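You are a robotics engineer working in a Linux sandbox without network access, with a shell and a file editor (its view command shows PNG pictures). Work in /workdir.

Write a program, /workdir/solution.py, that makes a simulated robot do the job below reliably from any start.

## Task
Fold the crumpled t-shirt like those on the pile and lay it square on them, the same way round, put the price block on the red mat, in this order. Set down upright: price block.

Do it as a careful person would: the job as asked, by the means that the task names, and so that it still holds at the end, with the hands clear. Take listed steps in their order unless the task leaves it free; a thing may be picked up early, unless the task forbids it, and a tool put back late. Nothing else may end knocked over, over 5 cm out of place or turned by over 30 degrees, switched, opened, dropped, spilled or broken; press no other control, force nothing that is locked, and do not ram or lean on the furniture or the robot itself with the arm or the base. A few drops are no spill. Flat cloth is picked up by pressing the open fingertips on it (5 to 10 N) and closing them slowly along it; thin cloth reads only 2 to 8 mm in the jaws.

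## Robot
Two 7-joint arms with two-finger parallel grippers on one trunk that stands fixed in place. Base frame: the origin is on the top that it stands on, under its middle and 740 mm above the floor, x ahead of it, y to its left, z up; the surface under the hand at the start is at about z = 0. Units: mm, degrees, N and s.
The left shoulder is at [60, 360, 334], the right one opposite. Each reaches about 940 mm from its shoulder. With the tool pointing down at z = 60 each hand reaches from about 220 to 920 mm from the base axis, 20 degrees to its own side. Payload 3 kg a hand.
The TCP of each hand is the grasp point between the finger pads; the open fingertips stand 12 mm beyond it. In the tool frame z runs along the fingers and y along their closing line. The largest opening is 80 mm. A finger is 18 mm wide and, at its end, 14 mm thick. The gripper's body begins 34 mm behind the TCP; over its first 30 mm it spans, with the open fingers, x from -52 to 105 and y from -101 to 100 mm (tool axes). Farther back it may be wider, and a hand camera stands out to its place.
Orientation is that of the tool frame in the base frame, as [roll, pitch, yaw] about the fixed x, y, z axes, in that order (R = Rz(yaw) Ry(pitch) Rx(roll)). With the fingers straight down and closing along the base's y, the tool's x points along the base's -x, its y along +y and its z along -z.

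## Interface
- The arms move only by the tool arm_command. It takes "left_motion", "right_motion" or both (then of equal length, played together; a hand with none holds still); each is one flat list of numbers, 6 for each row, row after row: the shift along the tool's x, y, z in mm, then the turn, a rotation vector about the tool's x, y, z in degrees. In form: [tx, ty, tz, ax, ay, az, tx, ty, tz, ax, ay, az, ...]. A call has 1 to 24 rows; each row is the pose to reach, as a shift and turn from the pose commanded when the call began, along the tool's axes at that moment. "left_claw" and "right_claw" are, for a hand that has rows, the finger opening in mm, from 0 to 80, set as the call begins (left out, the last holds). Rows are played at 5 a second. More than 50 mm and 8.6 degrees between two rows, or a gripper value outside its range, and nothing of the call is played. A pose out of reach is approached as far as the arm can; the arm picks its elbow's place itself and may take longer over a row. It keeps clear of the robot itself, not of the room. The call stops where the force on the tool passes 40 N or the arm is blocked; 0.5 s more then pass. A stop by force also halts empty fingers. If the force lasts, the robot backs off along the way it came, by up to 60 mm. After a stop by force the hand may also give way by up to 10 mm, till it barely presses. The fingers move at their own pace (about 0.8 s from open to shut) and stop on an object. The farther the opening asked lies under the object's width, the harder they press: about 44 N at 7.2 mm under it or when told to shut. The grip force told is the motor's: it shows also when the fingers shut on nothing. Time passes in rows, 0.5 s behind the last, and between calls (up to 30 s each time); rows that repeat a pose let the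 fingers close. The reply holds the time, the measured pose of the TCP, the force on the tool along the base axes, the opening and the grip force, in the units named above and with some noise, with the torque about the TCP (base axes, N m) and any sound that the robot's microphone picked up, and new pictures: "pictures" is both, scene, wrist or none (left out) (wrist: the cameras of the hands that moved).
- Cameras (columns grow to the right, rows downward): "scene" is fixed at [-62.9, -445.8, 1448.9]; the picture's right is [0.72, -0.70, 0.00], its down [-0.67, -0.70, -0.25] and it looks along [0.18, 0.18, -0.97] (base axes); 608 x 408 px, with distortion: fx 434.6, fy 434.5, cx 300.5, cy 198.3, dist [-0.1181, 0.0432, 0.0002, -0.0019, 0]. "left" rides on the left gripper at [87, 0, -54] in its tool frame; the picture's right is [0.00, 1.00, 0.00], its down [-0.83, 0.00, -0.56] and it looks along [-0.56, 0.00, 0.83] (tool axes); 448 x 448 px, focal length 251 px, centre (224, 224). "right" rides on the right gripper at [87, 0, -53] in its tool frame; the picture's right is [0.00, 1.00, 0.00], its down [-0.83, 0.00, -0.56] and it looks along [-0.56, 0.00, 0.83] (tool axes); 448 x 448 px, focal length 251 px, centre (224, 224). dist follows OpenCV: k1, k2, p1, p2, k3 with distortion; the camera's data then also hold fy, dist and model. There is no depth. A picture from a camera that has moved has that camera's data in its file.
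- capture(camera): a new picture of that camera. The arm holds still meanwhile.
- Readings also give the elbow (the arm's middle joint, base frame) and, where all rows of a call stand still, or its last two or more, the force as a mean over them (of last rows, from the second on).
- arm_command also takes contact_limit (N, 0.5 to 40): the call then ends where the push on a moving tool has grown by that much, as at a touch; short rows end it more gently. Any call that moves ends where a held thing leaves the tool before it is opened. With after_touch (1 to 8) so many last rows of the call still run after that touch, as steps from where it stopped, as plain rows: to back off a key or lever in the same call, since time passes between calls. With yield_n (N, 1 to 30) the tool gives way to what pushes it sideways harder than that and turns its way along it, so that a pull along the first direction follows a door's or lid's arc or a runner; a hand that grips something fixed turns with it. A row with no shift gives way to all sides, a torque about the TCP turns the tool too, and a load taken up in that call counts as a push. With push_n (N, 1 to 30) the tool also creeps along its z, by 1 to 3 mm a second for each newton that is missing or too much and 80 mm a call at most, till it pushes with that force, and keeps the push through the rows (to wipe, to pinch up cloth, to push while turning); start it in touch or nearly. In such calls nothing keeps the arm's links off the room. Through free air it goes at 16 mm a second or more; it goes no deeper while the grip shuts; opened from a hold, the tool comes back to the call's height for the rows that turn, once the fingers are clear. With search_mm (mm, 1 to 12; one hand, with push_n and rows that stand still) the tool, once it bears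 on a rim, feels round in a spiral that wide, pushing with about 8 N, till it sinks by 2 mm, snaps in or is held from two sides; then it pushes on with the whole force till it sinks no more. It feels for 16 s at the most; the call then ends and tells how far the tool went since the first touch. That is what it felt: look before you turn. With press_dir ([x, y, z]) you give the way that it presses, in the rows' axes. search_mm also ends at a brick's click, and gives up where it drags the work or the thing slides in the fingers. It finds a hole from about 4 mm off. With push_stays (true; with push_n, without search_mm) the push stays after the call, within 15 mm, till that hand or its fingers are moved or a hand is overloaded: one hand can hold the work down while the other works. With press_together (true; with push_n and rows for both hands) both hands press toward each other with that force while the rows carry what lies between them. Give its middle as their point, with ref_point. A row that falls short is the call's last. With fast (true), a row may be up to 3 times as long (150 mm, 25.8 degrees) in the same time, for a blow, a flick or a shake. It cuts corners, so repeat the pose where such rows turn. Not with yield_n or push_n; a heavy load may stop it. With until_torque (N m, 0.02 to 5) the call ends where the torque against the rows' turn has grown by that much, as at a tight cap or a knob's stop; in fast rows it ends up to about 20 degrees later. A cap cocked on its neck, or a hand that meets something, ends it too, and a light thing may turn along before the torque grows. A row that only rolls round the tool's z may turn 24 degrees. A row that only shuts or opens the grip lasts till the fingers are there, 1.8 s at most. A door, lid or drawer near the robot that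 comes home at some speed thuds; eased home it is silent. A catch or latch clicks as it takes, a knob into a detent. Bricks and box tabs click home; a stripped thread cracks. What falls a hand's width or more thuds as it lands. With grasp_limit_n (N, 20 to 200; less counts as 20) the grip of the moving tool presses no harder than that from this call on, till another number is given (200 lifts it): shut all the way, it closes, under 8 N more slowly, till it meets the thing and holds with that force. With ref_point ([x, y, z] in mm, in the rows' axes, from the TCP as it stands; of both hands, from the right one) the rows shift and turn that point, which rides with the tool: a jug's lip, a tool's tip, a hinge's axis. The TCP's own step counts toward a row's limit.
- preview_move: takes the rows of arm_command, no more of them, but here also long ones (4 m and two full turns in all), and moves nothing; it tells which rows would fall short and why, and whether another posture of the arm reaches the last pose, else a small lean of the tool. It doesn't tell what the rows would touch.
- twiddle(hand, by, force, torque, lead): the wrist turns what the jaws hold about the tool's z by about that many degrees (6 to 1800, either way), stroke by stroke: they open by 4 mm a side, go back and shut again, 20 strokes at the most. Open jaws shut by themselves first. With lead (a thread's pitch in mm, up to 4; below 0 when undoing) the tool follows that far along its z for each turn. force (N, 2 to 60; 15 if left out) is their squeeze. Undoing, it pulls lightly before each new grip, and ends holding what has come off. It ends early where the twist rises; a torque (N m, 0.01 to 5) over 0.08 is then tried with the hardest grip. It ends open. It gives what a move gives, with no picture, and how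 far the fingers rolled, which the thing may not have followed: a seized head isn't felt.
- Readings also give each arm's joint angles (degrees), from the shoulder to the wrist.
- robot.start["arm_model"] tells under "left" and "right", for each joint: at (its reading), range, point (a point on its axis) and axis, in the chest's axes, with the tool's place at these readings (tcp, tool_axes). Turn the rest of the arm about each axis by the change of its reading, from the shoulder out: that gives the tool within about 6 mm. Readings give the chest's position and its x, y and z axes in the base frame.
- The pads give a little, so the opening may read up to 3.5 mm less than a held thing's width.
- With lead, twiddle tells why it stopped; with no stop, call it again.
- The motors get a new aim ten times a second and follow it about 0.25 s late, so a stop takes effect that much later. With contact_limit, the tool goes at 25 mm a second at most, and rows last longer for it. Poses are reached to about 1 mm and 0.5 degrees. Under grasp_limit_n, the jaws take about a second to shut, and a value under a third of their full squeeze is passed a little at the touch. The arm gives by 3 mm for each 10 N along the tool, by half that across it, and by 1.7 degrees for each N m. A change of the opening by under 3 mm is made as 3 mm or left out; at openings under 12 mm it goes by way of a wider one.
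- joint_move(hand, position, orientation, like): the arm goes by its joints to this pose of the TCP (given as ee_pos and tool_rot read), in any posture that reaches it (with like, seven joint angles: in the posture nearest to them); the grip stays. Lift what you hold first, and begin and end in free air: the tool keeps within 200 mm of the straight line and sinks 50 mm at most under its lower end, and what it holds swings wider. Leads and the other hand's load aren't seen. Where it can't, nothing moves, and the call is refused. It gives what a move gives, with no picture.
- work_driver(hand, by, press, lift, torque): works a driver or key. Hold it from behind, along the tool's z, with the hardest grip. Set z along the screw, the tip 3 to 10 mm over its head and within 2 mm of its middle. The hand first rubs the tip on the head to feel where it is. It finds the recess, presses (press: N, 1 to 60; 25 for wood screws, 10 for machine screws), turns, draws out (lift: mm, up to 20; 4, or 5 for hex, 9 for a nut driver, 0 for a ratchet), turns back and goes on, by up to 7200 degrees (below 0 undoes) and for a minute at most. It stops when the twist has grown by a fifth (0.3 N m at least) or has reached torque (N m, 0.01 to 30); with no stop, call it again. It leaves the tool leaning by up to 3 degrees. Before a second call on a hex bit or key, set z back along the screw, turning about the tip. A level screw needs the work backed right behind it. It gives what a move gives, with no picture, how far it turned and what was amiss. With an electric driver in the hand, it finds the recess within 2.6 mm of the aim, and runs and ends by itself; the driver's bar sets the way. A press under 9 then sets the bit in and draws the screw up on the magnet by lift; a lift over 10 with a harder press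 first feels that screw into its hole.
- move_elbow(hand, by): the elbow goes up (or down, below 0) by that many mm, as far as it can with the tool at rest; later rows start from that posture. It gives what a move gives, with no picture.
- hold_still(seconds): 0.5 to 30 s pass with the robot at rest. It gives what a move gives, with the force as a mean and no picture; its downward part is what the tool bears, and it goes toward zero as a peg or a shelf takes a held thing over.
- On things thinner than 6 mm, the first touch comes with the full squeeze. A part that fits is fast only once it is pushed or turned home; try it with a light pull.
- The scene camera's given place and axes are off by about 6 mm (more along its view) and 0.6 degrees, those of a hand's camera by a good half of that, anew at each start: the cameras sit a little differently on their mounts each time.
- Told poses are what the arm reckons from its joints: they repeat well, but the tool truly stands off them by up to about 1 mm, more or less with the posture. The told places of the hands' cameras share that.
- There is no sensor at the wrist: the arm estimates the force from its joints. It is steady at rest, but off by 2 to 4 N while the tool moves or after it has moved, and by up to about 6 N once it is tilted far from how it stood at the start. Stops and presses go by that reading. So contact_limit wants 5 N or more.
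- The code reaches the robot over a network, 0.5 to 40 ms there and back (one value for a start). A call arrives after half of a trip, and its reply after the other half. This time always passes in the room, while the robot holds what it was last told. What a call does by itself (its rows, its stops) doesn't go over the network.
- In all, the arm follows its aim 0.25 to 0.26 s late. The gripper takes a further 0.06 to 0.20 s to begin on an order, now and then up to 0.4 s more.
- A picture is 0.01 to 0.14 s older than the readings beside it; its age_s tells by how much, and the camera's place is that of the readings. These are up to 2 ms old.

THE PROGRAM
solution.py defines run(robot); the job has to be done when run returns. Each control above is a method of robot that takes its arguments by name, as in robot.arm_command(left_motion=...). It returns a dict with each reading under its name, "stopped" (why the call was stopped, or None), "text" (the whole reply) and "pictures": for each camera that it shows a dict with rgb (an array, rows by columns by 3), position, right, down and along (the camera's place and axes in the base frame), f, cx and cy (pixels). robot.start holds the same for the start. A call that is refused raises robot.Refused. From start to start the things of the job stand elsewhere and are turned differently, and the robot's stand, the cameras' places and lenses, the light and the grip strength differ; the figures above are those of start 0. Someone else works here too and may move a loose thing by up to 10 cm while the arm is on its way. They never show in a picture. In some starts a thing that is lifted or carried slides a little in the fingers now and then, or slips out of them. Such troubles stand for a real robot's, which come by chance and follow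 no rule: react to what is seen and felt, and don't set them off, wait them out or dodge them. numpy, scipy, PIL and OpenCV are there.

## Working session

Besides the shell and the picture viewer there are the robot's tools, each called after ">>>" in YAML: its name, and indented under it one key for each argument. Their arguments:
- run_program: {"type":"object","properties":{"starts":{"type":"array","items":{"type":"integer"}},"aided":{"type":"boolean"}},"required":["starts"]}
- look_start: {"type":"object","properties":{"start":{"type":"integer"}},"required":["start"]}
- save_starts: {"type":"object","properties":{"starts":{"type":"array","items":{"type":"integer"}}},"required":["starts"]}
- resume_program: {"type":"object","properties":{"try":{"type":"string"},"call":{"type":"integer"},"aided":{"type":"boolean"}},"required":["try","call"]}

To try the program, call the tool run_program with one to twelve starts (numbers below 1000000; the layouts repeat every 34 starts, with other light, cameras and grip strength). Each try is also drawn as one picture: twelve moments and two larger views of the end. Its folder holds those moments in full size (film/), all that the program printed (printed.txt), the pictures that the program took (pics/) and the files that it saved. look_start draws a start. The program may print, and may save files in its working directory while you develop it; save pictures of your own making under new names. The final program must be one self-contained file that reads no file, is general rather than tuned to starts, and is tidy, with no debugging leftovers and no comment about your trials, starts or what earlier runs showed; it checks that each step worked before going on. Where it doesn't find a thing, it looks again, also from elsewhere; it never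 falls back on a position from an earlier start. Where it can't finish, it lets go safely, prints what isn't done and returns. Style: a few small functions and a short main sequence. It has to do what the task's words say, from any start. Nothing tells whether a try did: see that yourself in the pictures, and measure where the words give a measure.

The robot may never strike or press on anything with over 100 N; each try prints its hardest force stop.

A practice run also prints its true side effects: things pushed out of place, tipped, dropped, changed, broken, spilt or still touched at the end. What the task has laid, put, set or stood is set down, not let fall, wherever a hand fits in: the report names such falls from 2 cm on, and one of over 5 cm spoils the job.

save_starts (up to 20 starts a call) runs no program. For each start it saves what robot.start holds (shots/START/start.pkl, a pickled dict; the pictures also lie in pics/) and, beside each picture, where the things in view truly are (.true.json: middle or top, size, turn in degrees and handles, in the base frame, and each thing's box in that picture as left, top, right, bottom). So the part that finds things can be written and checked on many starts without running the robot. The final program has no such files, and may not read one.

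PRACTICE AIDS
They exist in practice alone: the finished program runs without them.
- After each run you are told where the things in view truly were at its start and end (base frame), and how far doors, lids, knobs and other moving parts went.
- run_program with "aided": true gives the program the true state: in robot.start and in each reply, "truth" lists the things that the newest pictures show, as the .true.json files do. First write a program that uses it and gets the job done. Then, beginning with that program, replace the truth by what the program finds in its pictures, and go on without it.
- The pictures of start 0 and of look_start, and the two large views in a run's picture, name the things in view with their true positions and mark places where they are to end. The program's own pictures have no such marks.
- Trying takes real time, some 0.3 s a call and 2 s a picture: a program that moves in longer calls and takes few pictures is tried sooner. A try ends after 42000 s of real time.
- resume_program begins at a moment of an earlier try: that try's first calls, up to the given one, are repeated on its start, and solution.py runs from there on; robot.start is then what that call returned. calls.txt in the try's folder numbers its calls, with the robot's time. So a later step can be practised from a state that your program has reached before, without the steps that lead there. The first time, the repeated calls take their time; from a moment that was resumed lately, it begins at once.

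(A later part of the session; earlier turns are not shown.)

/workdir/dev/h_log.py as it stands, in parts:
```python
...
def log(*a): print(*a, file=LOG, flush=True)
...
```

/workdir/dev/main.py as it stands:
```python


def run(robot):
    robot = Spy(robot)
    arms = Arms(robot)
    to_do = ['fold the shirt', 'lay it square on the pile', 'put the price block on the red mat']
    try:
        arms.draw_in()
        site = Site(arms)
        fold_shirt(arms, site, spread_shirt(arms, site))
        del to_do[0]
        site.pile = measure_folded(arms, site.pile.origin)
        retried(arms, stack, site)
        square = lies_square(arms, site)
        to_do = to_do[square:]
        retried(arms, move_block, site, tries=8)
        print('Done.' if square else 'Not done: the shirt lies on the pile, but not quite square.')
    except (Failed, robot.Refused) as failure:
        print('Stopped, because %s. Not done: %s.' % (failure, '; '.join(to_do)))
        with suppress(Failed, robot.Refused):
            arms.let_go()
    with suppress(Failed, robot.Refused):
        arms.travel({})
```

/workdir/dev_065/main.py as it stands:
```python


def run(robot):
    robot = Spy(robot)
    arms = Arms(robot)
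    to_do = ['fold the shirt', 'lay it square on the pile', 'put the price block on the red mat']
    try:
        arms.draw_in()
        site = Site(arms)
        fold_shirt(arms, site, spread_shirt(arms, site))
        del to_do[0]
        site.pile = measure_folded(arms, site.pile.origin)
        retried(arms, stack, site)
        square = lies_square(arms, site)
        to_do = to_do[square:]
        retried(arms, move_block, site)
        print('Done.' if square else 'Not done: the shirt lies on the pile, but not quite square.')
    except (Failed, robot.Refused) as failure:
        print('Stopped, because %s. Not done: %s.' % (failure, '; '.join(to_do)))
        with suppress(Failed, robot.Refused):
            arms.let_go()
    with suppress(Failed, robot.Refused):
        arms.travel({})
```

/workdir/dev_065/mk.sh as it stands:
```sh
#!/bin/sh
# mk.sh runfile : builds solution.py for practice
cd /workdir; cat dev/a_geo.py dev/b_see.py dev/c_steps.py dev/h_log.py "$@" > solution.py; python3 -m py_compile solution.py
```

View /workdir/tmp/v.jpg

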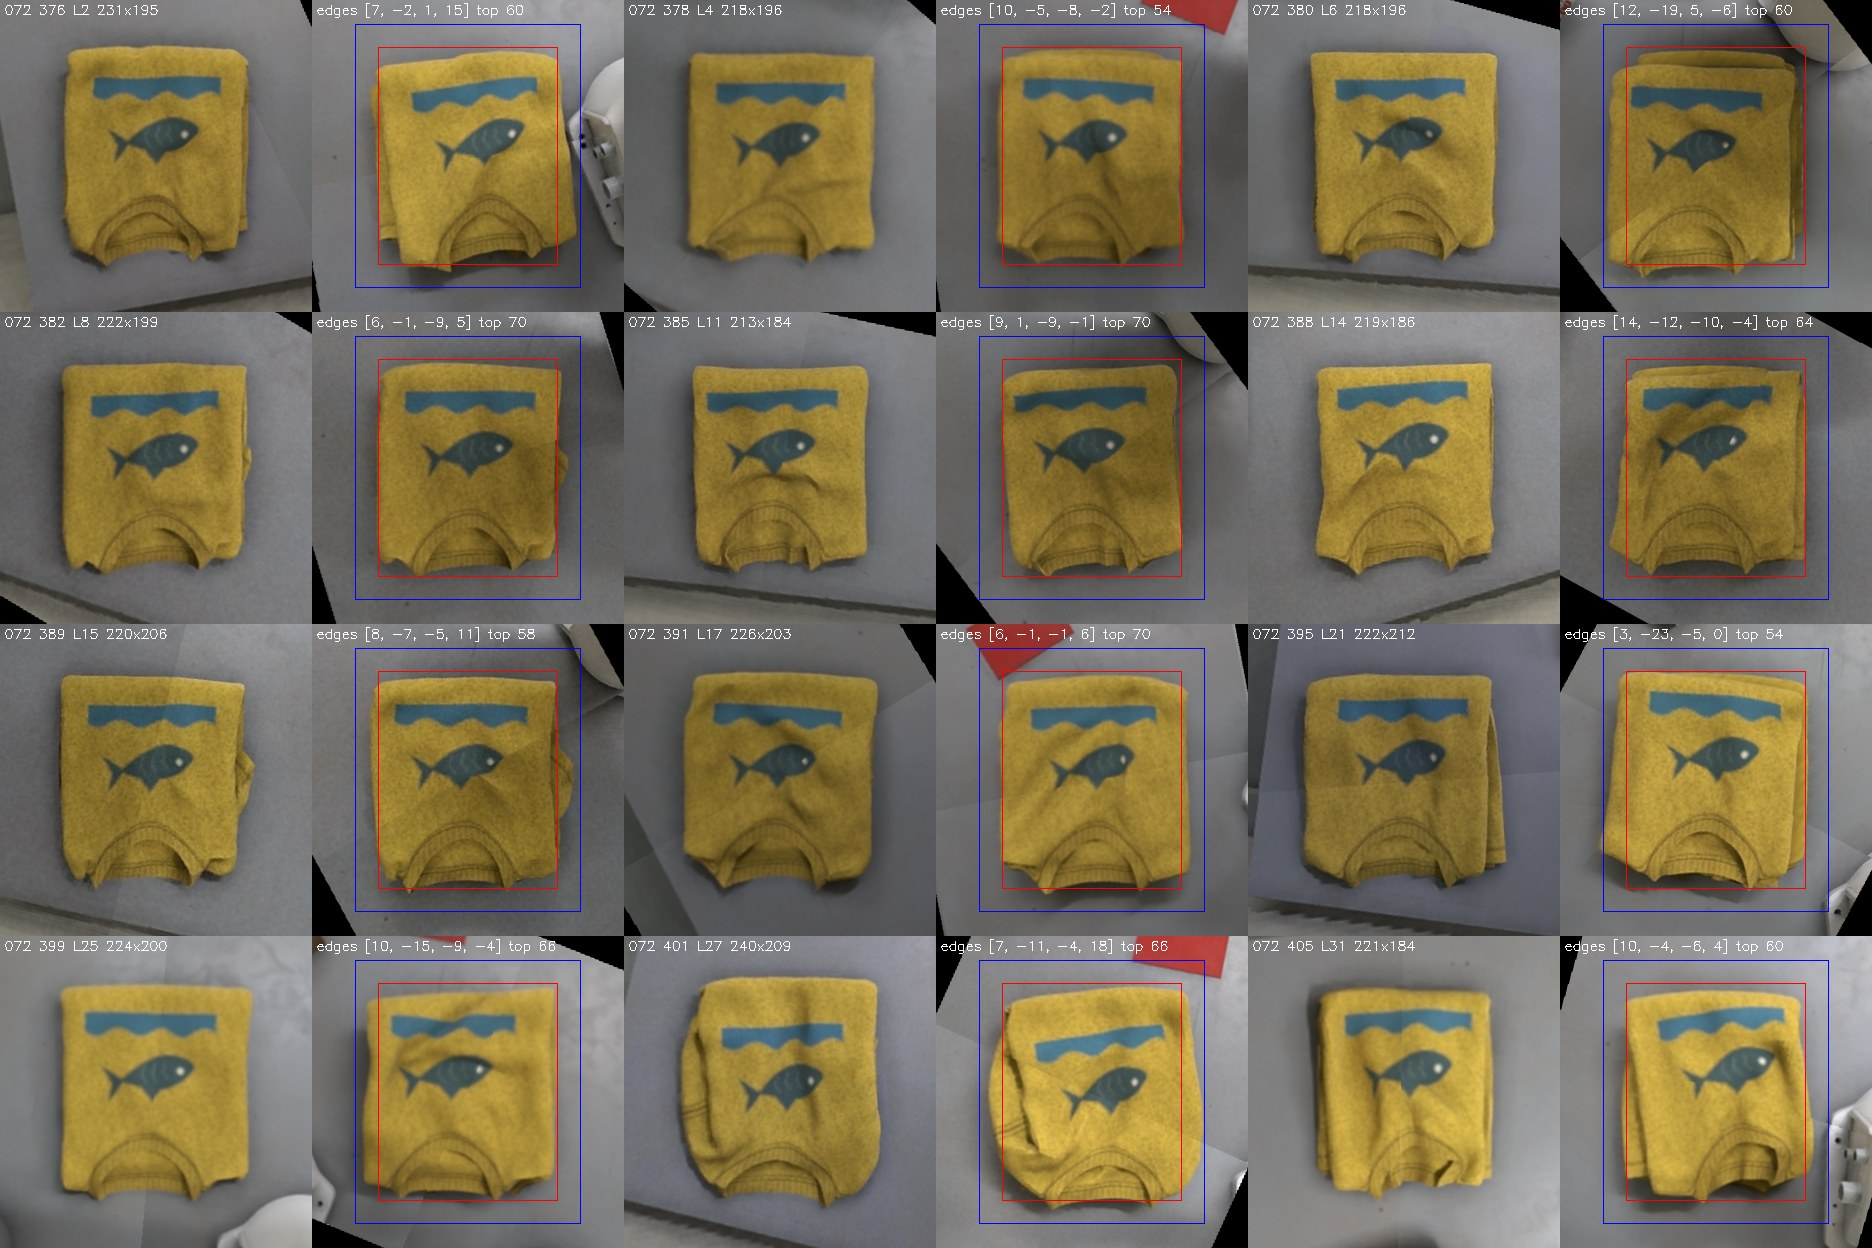

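```bash
cd /workdir; python3 tmp/seq.py 072_start389 072_start382 072_start401 072_start395 072_start405; grep -E "^(peep|strip|drift|  grip|aside|flat)" runs/072_start389/log.txt runs/072_start382/log.txt runs/072_start401/log.txt | cut -c6-120; ls -d runs/* | wc -l; df -h /workdir | tail -1
```

```text
072_start389/log.txt:flat [ 592. -111.] 179.0 321 0.988 434.0
072_start389/log.txt:  grip 42 -135 -86 37
072_start389/log.txt:  grip 326 -180 -86 56
072_start389/log.txt:aside [594.   9.] 179.0 [ 60. 370.]
072_start389/log.txt:  grip 42 102 49 41
072_start389/log.txt:  grip 326 192 49 100
072_start389/log.txt:strip [602.  17.] 181.0 438.0 428 38 68 w 184
072_start389/log.txt:strip [602.  17.] 181.0 438.0 411 38 -86 w 184
072_start389/log.txt:drift 6 2 w 188
072_start389/log.txt:peep 1 -18 16
072_start389/log.txt:peep -1 -48 2
072_start382/log.txt:flat [ 593. -109.] 180.5 325 0.992 441.0
072_start382/log.txt:  grip 42 -136 -86 38
072_start382/log.txt:  grip 326 -183 -86 59
072_start382/log.txt:aside [592.  11.] 180.5 [ 60. 370.]
072_start382/log.txt:  grip 42 104 48 44
072_start382/log.txt:  grip 326 184 48 97
072_start382/log.txt:strip [598.  10.] 181.0 443.0 427 38 78 w 190
072_start382/log.txt:strip [598.  10.] 181.0 443.0 416 38 -82 w 190
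072_start382/log.txt:drift 12 1 w 190
072_start382/log.txt:peep 1 -12 4
072_start382/log.txt:peep -1 -6 1
072_start401/log.txt:flat [64.  1.] 1.5 317 0.987 377.0
072_start401/log.txt:  grip 42 -131 -85 34
072_start401/log.txt:  grip 320 -181 -85 58
072_start401/log.txt:aside [  67. -119.] 1.5 [130. 315.]
072_start401/log.txt:  grip 42 105 46 47
072_start401/log.txt:  grip 320 146 46 62
072_start401/log.txt:aside [   8. -166.] 0.0 [135. 320.]
072_start401/log.txt:strip [   7. -169.] 0.5 435.0 422 38 80 w 184
072_start401/log.txt:strip [   7. -169.] 0.5 435.0 413 38 -74 w 184
072_start401/log.txt:drift 74 16 w 200
072_start401/log.txt:peep 1 12 2
072_start401/log.txt:peep -1 -30 3
329
/dev/vda        252G  4.3G   77G   6% /
```

View /workdir/tmp/v.jpg

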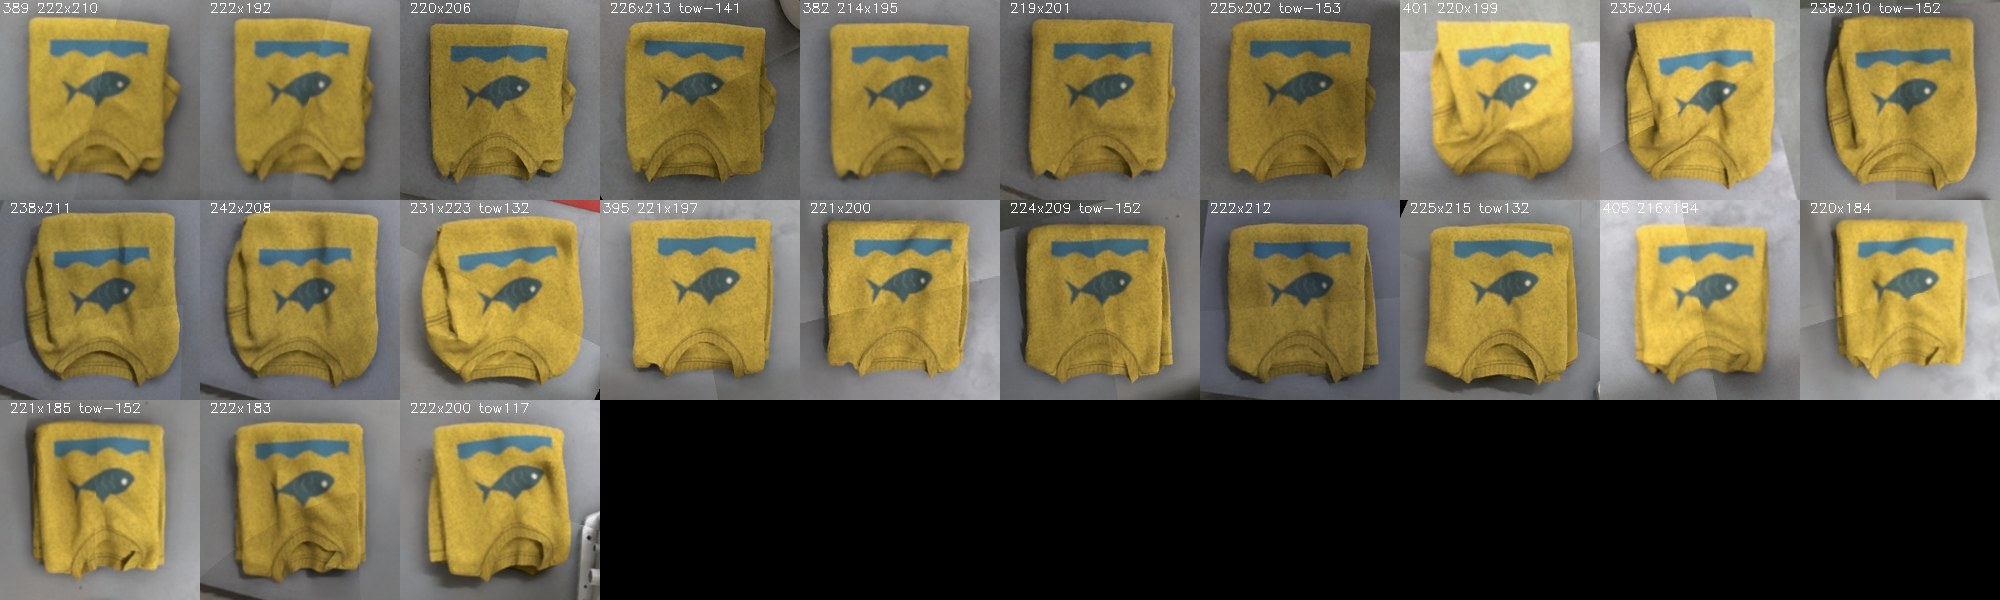

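```bash
cd /workdir; cat tmp/flat.py; cat tmp/t1.py | head -40; grep -h -E "^peep" runs/06[5-9]*/log.txt runs/07*/log.txt 2>/dev/null | awk '{k=$2; v=$4; n[k]++; if(v>4)a[k]++; if(v>8)b[k]++; if(v>14)c[k]++} END{for(k in n) print k,n[k],a[k],b[k],c[k]}'
```

```text
# flat.py TAG K run... : the look before each log line that starts with TAG (regex)
exec(open('tmp/t1.py').read().split("if __name__")[0])
import re
ims=[]; K=float(sys.argv[2]); most=int(sys.argv[3])
for d in [d for r in sys.argv[4:] for d in sorted(glob.glob(f'runs/{r}*'))]:
    fs=sorted(f for f in glob.glob(d+'/pics/*.png') if '/000_' not in f); L=open(d+'/log.txt').read().split('\n')
    k=len(fs)-sum(bool(re.match(r'\d+ shot',l)) for l in L); done=set()
    for l in L:
        if re.match(r'\d+ shot',l): k+=1
        elif re.match(sys.argv[1],l) and k not in done and len(done)<most:
            done.add(k); a,b=fs[k-2:k]; P=[load(a),load(b)]; two=a[-8:]!=b[-8:]
            c=np.mean([p['position'][:2] for p in P],0)
            if not two: c=c+35*way(heading(P[0]['down']))
            half=290 if two else 175
            pl=Plan(P,c,half,cell=half/150/K,z=4 if two else 30); im=show(pl)
            for x in range(-300,800,100):
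                for y in range(-900,1100,100): cv2.circle(im,px(pl,(x,y)),1,(0,0,255),-1)
            cv2.putText(im,'%s %s %s'%(d[5:8],d[14:],l.strip()[:5]),(4,14),0,.45,(255,255,255),1); ims.append(im)
sheet(ims,1920)
import sys,json,glob
exec(open('dev/a_geo.py').read()); exec(open('dev/b_see.py').read())
def load(f):
    p=json.load(open(f[:-4]+'.json')); p={k:np.array(v) if isinstance(v,list) else v for k,v in p.items()}
    p['rgb']=cv2.imread(f)[:,:,::-1]; return p
def show(pl,mask=None,k=1):
    im=np.clip(pl.rgb*255,0,255).astype(np.uint8)[:,:,::-1].copy()
    if mask is not None: im[mask&~ndimage.binary_erosion(mask)]=(255,0,0)
    return cv2.resize(im[::-1,::-1],None,fx=k,fy=k,interpolation=cv2.INTER_CUBIC)
def px(pl,p,k=1): return (int(((pl.xy[-1,-1,1]-p[1])/pl.cell+.5)*k),int(((pl.xy[-1,-1,0]-p[0])/pl.cell+.5)*k))
def sheet(ims,W=1900,name='tmp/v.jpg'):
    rows=[[]];w=0
    for im in ims:
        if w+im.shape[1]>W and rows[-1]: rows.append([]);w=0
        rows[-1].append(im);w+=im.shape[1]
    rows=[np.hstack([np.pad(i,((0,max(j.shape[0] for j in r)-i.shape[0]),(0,0),(0,0))) for i in r]) for r in rows];W=max(r.shape[1] for r in rows)
    cv2.imwrite(name,np.vstack([np.pad(r,((0,0),(0,W-r.shape[1]),(0,0))) for r in rows]),[1,88])
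if __name__=='__main__':
  import time
  for f,d in (('011_start13/pics/021_left',80),('011_start14/pics/021_left',80),('011_start19/pics/021_left',80),('009_start14/pics/062_left',230),('009_start14/pics/079_left',230)):
    t=time.time(); pl=Plan([load('runs/'+f+'.png')],(400,0),350); m=pl.blobs(pl.cloth(),5000)[0]
    fr,w,fill=hem_frame(pl.xy[m],180,d,2); print(fr.origin.round(),fr.angle,round(w),round(fill,3),round(time.time()-t,2))
-1 36 1 1 
1 36 1 1 1
```

```bash
cd /workdir; python3 tmp/flat.py '(flat|  grip 42|strip|drift)' 1.55 6 072_start389 072_start382 072_start401; python3 -c "
import cv2;print(cv2.imread('/workdir/tmp/v.jpg').shape)"
```

```text
(1395, 1860, 3)
```

View /workdir/tmp/v.jpg

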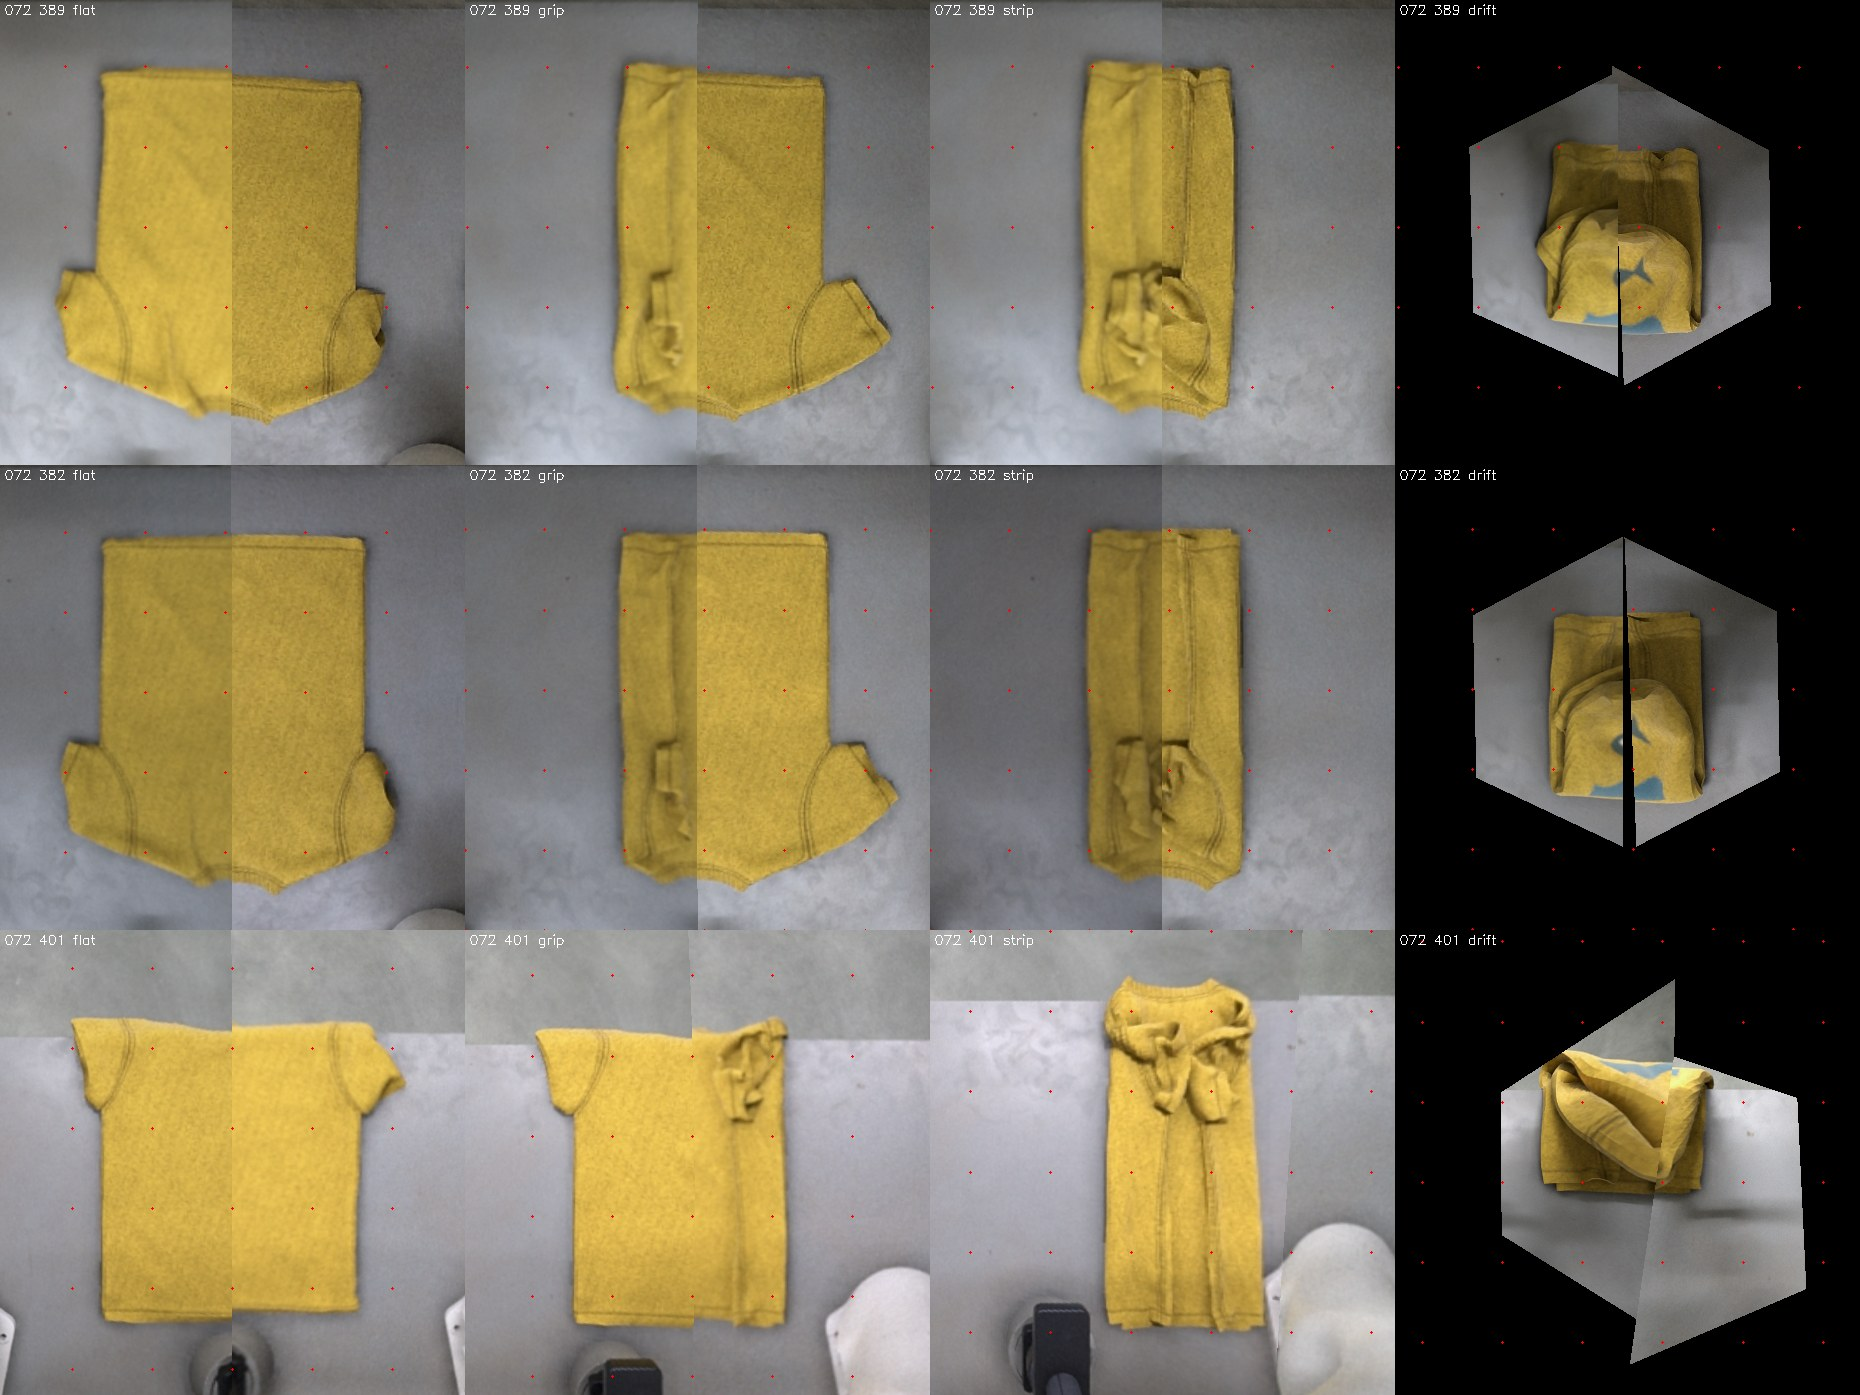

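```bash
cd /workdir; python3 - <<'E'
import glob,re
seen={}
for d in sorted(glob.glob('runs/0[5-7]*/log.txt'),reverse=True):
    n=int(d.split('start')[1].split('/')[0])%34
    t=open(d).read()
    m=re.search(r'^folded \[ *(-?\d+)\. +(-?\d+)\.\] (-?[\d.]+)',t,re.M); s=re.search(r'^site ([\d.]+) \[ *(-?\d+)\. +(-?\d+)\.\].*?(\[\[.*?\]\])',t,re.M)
    if m and s and t.startswith(('1 ','truepile','trueblock')):
        seen.setdefault(n,[]).append((d[5:8],m.groups(),s.groups(),re.findall(r'^draw (-?\d+)',t,re.M)))
for n in sorted(seen):
    r,m,s,p=seen[n][0]; print(n,r,'pile',*m,'front',s[0],'heap',s[1],s[2],'pulls',p)
E
ls -d runs/*start{20,54,88,122,156,190,224,258,292,326} 2>/dev/null | tr '\n' ' '; echo; ls -d runs/*start{27,61,95,129,163,197,231,265,299,333,401} 2>/dev/null | tr '\n' ' '
```

```text
0 053 pile 299 -500 2.3 front 681.0 heap 202 -64 pulls ['-133']
1 063 pile 288 -501 33.7 front 677.0 heap 178 -59 pulls ['-153']
2 072 pile 60 572 167.6 front 471.0 heap 143 93 pulls ['-152', '132']
3 064 pile 317 -512 -18.8 front 679.0 heap 163 -112 pulls ['-111']
4 072 pile 251 -614 21.5 front 679.0 heap 186 -67 pulls ['-153']
5 068 pile 158 601 -157.9 front 469.0 heap 200 24 pulls []
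6 072 pile 247 -489 4.6 front 679.0 heap 209 -60 pulls ['-152']
7 066 pile 144 565 162.3 front 469.0 heap 164 87 pulls ['-152', '153']
8 072 pile 277 -560 20.0 front 683.0 heap 240 -101 pulls ['-153']
9 068 pile 228 92 157.4 front 521.0 heap 291 -385 pulls []
10 063 pile 249 131 169.2 front 521.0 heap 285 -309 pulls ['-97']
11 072 pile 263 -502 4.8 front 679.0 heap 212 -137 pulls ['-142']
12 066 pile 275 151 172.5 front 521.0 heap 319 -206 pulls ['-102']
13 054 pile 329 -550 29.7 front 679.0 heap 251 -116 pulls ['-147']
14 072 pile 351 -542 -16.3 front 673.0 heap 200 -78 pulls ['-108']
15 072 pile 272 -509 12.7 front 679.0 heap 207 -45 pulls ['-141']
16 071 pile 231 -561 -2.8 front 675.0 heap 185 -133 pulls ['-142']
17 072 pile 175 593 148.3 front 471.0 heap 267 122 pulls ['-152', '153']
18 071 pile 196 -585 -32.2 front 675.0 heap 229 -104 pulls ['-167']
19 055 pile 345 -562 -18.9 front 683.0 heap 237 -68 pulls ['-107']
20 063 pile 44 558 172.1 front 369.0 heap 119 104 pulls []
21 072 pile 184 594 -174.0 front 517.0 heap 289 -8 pulls ['-152', '132']
22 055 pile 276 -484 -32.9 front 679.0 heap 246 -144 pulls ['-106']
23 071 pile 217 132 159.7 front 519.0 heap 304 -274 pulls ['-83']
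24 071 pile 147 552 178.5 front 469.0 heap 171 130 pulls ['-152', '152']
25 072 pile 212 140 -167.6 front 521.0 heap 304 -267 pulls ['-102']
26 055 pile 238 -516 2.3 front 677.0 heap 210 -126 pulls ['-147']
27 072 pile 130 640 -168.7 front 417.0 heap 165 59 pulls ['-152', '132']
28 071 pile 169 565 155.9 front 471.0 heap 187 101 pulls ['-152', '153']
29 055 pile 280 -537 21.0 front 675.0 heap 222 -31 pulls ['-152']
30 055 pile 273 -557 8.1 front 677.0 heap 210 -80 pulls ['-137']
31 072 pile 68 586 -168.1 front 471.0 heap 183 113 pulls ['-152', '117']
32 069 pile 188 602 -157.9 front 467.0 heap 261 156 pulls []
33 071 pile 203 547 -159.0 front 519.0 heap 304 64 pulls ['-88']
runs/028_start20 runs/053_start122 runs/054_start156 runs/063_start224 
runs/028_start27 runs/042_start27 runs/043_start27 runs/045_start27 runs/046_start61 runs/049_start95 runs/050_start129 runs/053_start129 runs/062_start197 runs/063_start231 runs/064_start265 runs/066_start299 runs/067_start299 runs/068_start299 runs/069_start299 runs/072_start401 
```

```bash
cd /workdir; sed -i 's/^DRAG = .*/DRAG = (3, 12, 12, 2, -2, -2, 0, 2, 2, 0, -5, -3, 3)/' dev/a_geo.py; sh dev/mk.sh dev/main.py; cp -r dev dev_072
```

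```text
(no output)
```

>>> run_program:
  starts: [410,413,415,417,418,420,429,432,435,436,440,441]

```text
start 410: the program ran to its end; ended at 395 s after 220 calls; force stops 0; side effects: none; picture: runs/073_start410/film.png
truly, at the start (base frame, mm): yellow t-shirt middle [143.0, 95.0, 28.0], its own corners (two of the hem, then the upper outer ends) [[208.0, 103.0, 2.0], [148.0, 172.0, 2.0], [109.0, 186.0, 1.0], [215.0, 36.0, 1.0]], the middle of its top edge [43.0, 75.0, 2.0], 21% lying open; price block middle [382.0, 768.0, 17.0], turned 27.0 degrees; red mat top [375.0, 575.0, 3.0], turned 90.0 degrees
truly, at the end (base frame, mm): yellow t-shirt middle [63.0, 575.0, 52.0], its own corners (two of the hem, then the upper outer ends) [[-34.0, 560.0, 52.0], [-18.0, 625.0, 51.0], [84.0, 630.0, 51.0], [60.0, 517.0, 51.0]], the middle of its top edge [-43.0, 601.0, 43.0], 27% lying open; price block middle [376.0, 574.0, 20.0], turned 90.0 degrees; red mat top [375.0, 575.0, 3.0], turned 90.0 degrees
Not done: the shirt lies on the pile, but not quite square.

start 413: the program ran to its end; ended at 375 s after 204 calls; force stops 0; side effects: none; picture: runs/073_start413/film.png
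truly, at the start (base frame, mm): yellow t-shirt middle [196.0, 23.0, 28.0], its own corners (two of the hem, then the upper outer ends) [[261.0, 25.0, 2.0], [208.0, 99.0, 2.0], [171.0, 116.0, 1.0], [262.0, -42.0, 1.0]], the middle of its top edge [94.0, 13.0, 2.0], 20% lying open; price block middle [390.0, 743.0, 17.0], turned -70.0 degrees; red mat top [375.0, 575.0, 3.0], turned 90.0 degrees; folded yellow t-shirt middle [158.0, 601.0, 31.0], turned 113.0 degrees; folded yellow t-shirt middle [150.0, 594.0, 10.0], turned 110.0 degrees
truly, at the end (base frame, mm): yellow t-shirt middle [170.0, 590.0, 49.0], its own corners (two of the hem, then the upper outer ends) [[104.0, 508.0, 50.0], [68.0, 673.0, 46.0], [150.0, 653.0, 46.0], [192.0, 525.0, 42.0]], the middle of its top edge [72.0, 539.0, 43.0], 30% lying open; price block middle [376.0, 574.0, 20.0], turned -90.0 degrees; red mat top [375.0, 575.0, 3.0], turned 90.0 degrees
Not done: the shirt lies on the pile, but not quite square.

start 415: the program ran to its end; ended at 426 s after 228 calls; force stops 0; side effects: none; picture: runs/073_start415/film.png
truly, at the start (base frame, mm): yellow t-shirt middle [161.0, 88.0, 28.0], its own corners (two of the hem, then the upper outer ends) [[226.0, 78.0, 2.0], [187.0, 161.0, 2.0], [154.0, 184.0, 1.0], [215.0, 12.0, 1.0]], the middle of its top edge [60.0, 97.0, 2.0], 20% lying open; price block middle [374.0, 684.0, 17.0], turned -89.0 degrees; red mat top [375.0, 575.0, 3.0], turned 90.0 degrees; folded yellow t-shirt middle [145.0, 568.0, 31.0], turned 72.0 degrees
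truly, at the end (base frame, mm): yellow t-shirt middle [147.0, 572.0, 53.0], its own corners (two of the hem, then the upper outer ends) [[56.0, 573.0, 50.0], [72.0, 630.0, 50.0], [160.0, 596.0, 46.0], [108.0, 482.0, 36.0]], the middle of its top edge [46.0, 611.0, 56.0], 29% lying open; price block middle [376.0, 576.0, 20.0], turned -90.0 degrees; red mat top [375.0, 575.0, 3.0], turned 90.0 degrees
Done.

start 417: the program ran to its end; ended at 349 s after 173 calls; force stops 0; side effects: none; picture: runs/073_start417/film.png
truly, at the start (base frame, mm): yellow t-shirt middle [288.0, -385.0, 28.0], its own corners (two of the hem, then the upper outer ends) [[343.0, -421.0, 2.0], [342.0, -329.0, 2.0], [321.0, -294.0, 1.0], [306.0, -477.0, 1.0]], the middle of its top edge [199.0, -336.0, 2.0], 21% lying open; price block middle [453.0, 296.0, 17.0], turned 5.0 degrees; red mat top [425.0, 125.0, 3.0], turned 90.0 degrees
truly, at the end (base frame, mm): yellow t-shirt middle [333.0, -192.0, 7.0], its own corners (two of the hem, then the upper outer ends) [[112.0, -242.0, 24.0], [120.0, -164.0, 22.0], [423.0, -188.0, 17.0], [427.0, -261.0, 11.0]], the middle of its top edge [526.0, -184.0, 1.0], 53% lying open; price block middle [453.0, 296.0, 17.0], turned 5.0 degrees; red mat top [425.0, 125.0, 3.0], turned 90.0 degrees
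Stopped, because the step "fold half" does not come out right. Not done: fold the shirt; lay it square on the pile; put the price block on the red mat.

start 418: the program ran to its end; ended at 384 s after 200 calls; force stops 0; side effects: none; picture: runs/073_start418/film.png
truly, at the start (base frame, mm): yellow t-shirt middle [282.0, -309.0, 28.0], its own corners (two of the hem, then the upper outer ends) [[341.0, -338.0, 2.0], [328.0, -247.0, 2.0], [303.0, -215.0, 1.0], [310.0, -398.0, 1.0]], the middle of its top edge [188.0, -271.0, 2.0], 21% lying open; price block middle [416.0, 347.0, 17.0], turned -55.0 degrees; red mat top [425.0, 225.0, 3.0], turned 90.0 degrees
truly, at the end (base frame, mm): yellow t-shirt middle [261.0, 131.0, 55.0], its own corners (two of the hem, then the upper outer ends) [[167.0, 115.0, 50.0], [195.0, 165.0, 51.0], [271.0, 156.0, 52.0], [264.0, 97.0, 54.0]], the middle of its top edge [153.0, 172.0, 48.0], 27% lying open; price block middle [427.0, 223.0, 20.0], turned 90.0 degrees; red mat top [425.0, 225.0, 3.0], turned 90.0 degrees
Done.

start 420: the program ran to its end; ended at 353 s after 190 calls; force stops 0; side effects: none; picture: runs/073_start420/film.png
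truly, at the start (base frame, mm): yellow t-shirt middle [315.0, -203.0, 28.0], its own corners (two of the hem, then the upper outer ends) [[366.0, -245.0, 2.0], [375.0, -153.0, 2.0], [358.0, -116.0, 1.0], [322.0, -296.0, 1.0]], the middle of its top edge [232.0, -144.0, 2.0], 20% lying open; price block middle [436.0, 358.0, 17.0], turned -60.0 degrees; red mat top [425.0, 225.0, 3.0], turned 90.0 degrees; folded yellow t-shirt middle [273.0, 151.0, 31.0], turned 83.0 degrees
truly, at the end (base frame, mm): yellow t-shirt middle [279.0, 159.0, 55.0], its own corners (two of the hem, then the upper outer ends) [[176.0, 134.0, 50.0], [205.0, 195.0, 51.0], [251.0, 150.0, 54.0], [294.0, 103.0, 63.0]], the middle of its top edge [172.0, 165.0, 43.0], 27% lying open; price block middle [425.0, 223.0, 20.0], turned -90.0 degrees; red mat top [425.0, 225.0, 3.0], turned 90.0 degrees
Done.

start 429: the program ran to its end; ended at 376 s after 209 calls; force stops 0; side effects: none; picture: runs/073_start429/film.png
truly, at the start (base frame, mm): yellow t-shirt middle [286.0, -9.0, 28.0], its own corners (two of the hem, then the upper outer ends) [[351.0, -22.0, 2.0], [314.0, 63.0, 2.0], [282.0, 87.0, 1.0], [337.0, -87.0, 1.0]], the middle of its top edge [185.0, 2.0, 2.0], 20% lying open; price block middle [392.0, 667.0, 17.0], turned -30.0 degrees; red mat top [425.0, 525.0, 3.0], turned 90.0 degrees; folded yellow t-shirt middle [185.0, 596.0, 31.0], turned 96.0 degrees; folded yellow t-shirt middle [173.0, 588.0, 10.0], turned 93.0 degrees
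truly, at the end (base frame, mm): yellow t-shirt middle [185.0, 601.0, 53.0], its own corners (two of the hem, then the upper outer ends) [[95.0, 559.0, 51.0], [86.0, 640.0, 50.0], [170.0, 612.0, 50.0], [195.0, 527.0, 60.0]], the middle of its top edge [78.0, 599.0, 48.0], 29% lying open; price block middle [424.0, 509.0, 20.0], turned -90.0 degrees; red mat top [425.0, 525.0, 3.0], turned 90.0 degrees
Done.

start 432: the program ran to its end; ended at 418 s after 229 calls; force stops 0; side effects: none; picture: runs/073_start432/film.png
truly, at the start (base frame, mm): yellow t-shirt middle [170.0, 127.0, 28.0], its own corners (two of the hem, then the upper outer ends) [[235.0, 119.0, 2.0], [195.0, 201.0, 2.0], [160.0, 223.0, 1.0], [226.0, 52.0, 1.0]], the middle of its top edge [69.0, 133.0, 2.0], 21% lying open; price block middle [386.0, 724.0, 17.0], turned 60.0 degrees; red mat top [375.0, 575.0, 3.0], turned 90.0 degrees; folded yellow t-shirt middle [148.0, 555.0, 31.0], turned 88.0 degrees
truly, at the end (base frame, mm): yellow t-shirt middle [150.0, 562.0, 54.0], its own corners (two of the hem, then the upper outer ends) [[48.0, 523.0, 52.0], [64.0, 602.0, 53.0], [130.0, 592.0, 47.0], [172.0, 571.0, 56.0]], the middle of its top edge [44.0, 539.0, 52.0], 28% lying open; price block middle [375.0, 573.0, 20.0], turned 90.0 degrees; red mat top [375.0, 575.0, 3.0], turned 90.0 degrees
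Done.

start 435: the program ran to its end; ended at 421 s after 235 calls; force stops 0; side effects: none; picture: runs/073_start435/film.png
truly, at the start (base frame, mm): yellow t-shirt middle [168.0, 60.0, 28.0], its own corners (two of the hem, then the upper outer ends) [[224.0, 27.0, 2.0], [218.0, 119.0, 2.0], [195.0, 152.0, 1.0], [190.0, -31.0, 1.0]], the middle of its top edge [76.0, 104.0, 2.0], 21% lying open; price block middle [345.0, 818.0, 17.0], turned -127.0 degrees; red mat top [325.0, 575.0, 3.0], turned 90.0 degrees; folded yellow t-shirt middle [127.0, 640.0, 31.0], turned 101.0 degrees; folded yellow t-shirt middle [116.0, 628.0, 10.0], turned 99.0 degrees
truly, at the end (base frame, mm): yellow t-shirt middle [132.0, 664.0, 51.0], its own corners (two of the hem, then the upper outer ends) [[40.0, 614.0, 52.0], [45.0, 716.0, 52.0], [122.0, 764.0, 18.0], [178.0, 588.0, 50.0]], the middle of its top edge [20.0, 642.0, 43.0], 31% lying open; price block middle [326.0, 574.0, 20.0], turned -89.0 degrees; red mat top [325.0, 575.0, 3.0], turned 90.0 degrees
Done.

start 436: the program ran to its end; ended at 392 s after 220 calls; force stops 0; side effects: none; picture: runs/073_start436/film.png
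truly, at the start (base frame, mm): yellow t-shirt middle [185.0, 102.0, 28.0], its own corners (two of the hem, then the upper outer ends) [[250.0, 96.0, 2.0], [205.0, 176.0, 2.0], [171.0, 197.0, 1.0], [243.0, 29.0, 1.0]], the middle of its top edge [83.0, 104.0, 2.0], 20% lying open; price block middle [408.0, 815.0, 17.0], turned 102.0 degrees; red mat top [375.0, 575.0, 3.0], turned 90.0 degrees; folded yellow t-shirt middle [171.0, 565.0, 31.0], turned 66.0 degrees; folded yellow t-shirt middle [161.0, 560.0, 10.0], turned 64.0 degrees
truly, at the end (base frame, mm): yellow t-shirt middle [165.0, 561.0, 53.0], its own corners (two of the hem, then the upper outer ends) [[65.0, 563.0, 51.0], [95.0, 627.0, 50.0], [163.0, 584.0, 46.0], [176.0, 517.0, 56.0]], the middle of its top edge [63.0, 595.0, 47.0], 28% lying open; price block middle [390.0, 572.0, 20.0], turned 100.0 degrees; red mat top [375.0, 575.0, 3.0], turned 90.0 degrees
Done.

start 440: the program ran to its end; ended at 398 s after 220 calls; force stops 0; side effects: none; picture: runs/073_start440/film.png
truly, at the start (base frame, mm): yellow t-shirt middle [263.0, 155.0, 28.0], its own corners (two of the hem, then the upper outer ends) [[328.0, 156.0, 2.0], [276.0, 231.0, 2.0], [239.0, 249.0, 1.0], [328.0, 89.0, 1.0]], the middle of its top edge [161.0, 146.0, 2.0], 20% lying open; price block middle [401.0, 729.0, 17.0], turned 59.0 degrees; red mat top [375.0, 575.0, 3.0], turned 90.0 degrees; folded yellow t-shirt middle [186.0, 603.0, 31.0], turned 112.0 degrees; folded yellow t-shirt middle [178.0, 595.0, 10.0], turned 110.0 degrees
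truly, at the end (base frame, mm): yellow t-shirt middle [191.0, 611.0, 54.0], its own corners (two of the hem, then the upper outer ends) [[131.0, 542.0, 50.0], [118.0, 616.0, 49.0], [155.0, 592.0, 46.0], [220.0, 566.0, 54.0]], the middle of its top edge [85.0, 569.0, 43.0], 30% lying open; price block middle [376.0, 574.0, 20.0], turned 90.0 degrees; red mat top [375.0, 575.0, 3.0], turned 90.0 degrees
Done.

start 441: the program ran to its end; ended at 315 s after 183 calls; force stops 0; side effects: none; picture: runs/073_start441/film.png
truly, at the start (base frame, mm): yellow t-shirt middle [303.0, 66.0, 28.0], its own corners (two of the hem, then the upper outer ends) [[358.0, 30.0, 2.0], [357.0, 122.0, 2.0], [336.0, 157.0, 1.0], [320.0, -26.0, 1.0]], the middle of its top edge [214.0, 116.0, 2.0], 20% lying open; price block middle [331.0, 747.0, 17.0], turned 29.0 degrees; red mat top [425.0, 525.0, 3.0], turned 90.0 degrees; folded yellow t-shirt middle [204.0, 548.0, 31.0], turned 111.0 degrees; folded yellow t-shirt middle [196.0, 540.0, 10.0], turned 109.0 degrees
truly, at the end (base frame, mm): yellow t-shirt middle [220.0, 559.0, 53.0], its own corners (two of the hem, then the upper outer ends) [[161.0, 494.0, 50.0], [138.0, 564.0, 50.0], [208.0, 567.0, 46.0], [194.0, 553.0, 47.0]], the middle of its top edge [113.0, 528.0, 43.0], 29% lying open; price block middle [426.0, 524.0, 20.0], turned 45.0 degrees; red mat top [425.0, 525.0, 3.0], turned 90.0 degrees
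Done.
```

```bash
cd /workdir; python3 tmp/end.py 073
```

```text
073_start410 whole 234x226 edges [ 16 -11   1  -7] Not done: the shirt lies on the pile, but not quite square.
073_start413 whole 221x226 edges [ 10 -15  -7  11] Not done: the shirt lies on the pile, but not quite square.
073_start415 whole 224x208 edges [ 10 -13  -1  -3] Done.
runs/073_start417 -- IndexError('list index out of range')
073_start418 whole 218x191 edges [11 -5 -8 -6] Done.
073_start420 whole 216x198 edges [ 14 -14  -6  -7] Done.
073_start429 whole 225x206 edges [ 15 -14  -6   0] Done.
073_start432 whole 228x202 edges [ 12 -11  -6  -1] Done.
073_start435 whole 229x217 edges [  1 -31  -4  -7] Done.
073_start436 whole 230x194 edges [12  1  8  6] Done.
073_start440 whole 229x202 edges [  9 -13  -3   1] Done.
073_start441 whole 232x203 edges [ -4 -12 -17  -3] Done.
```

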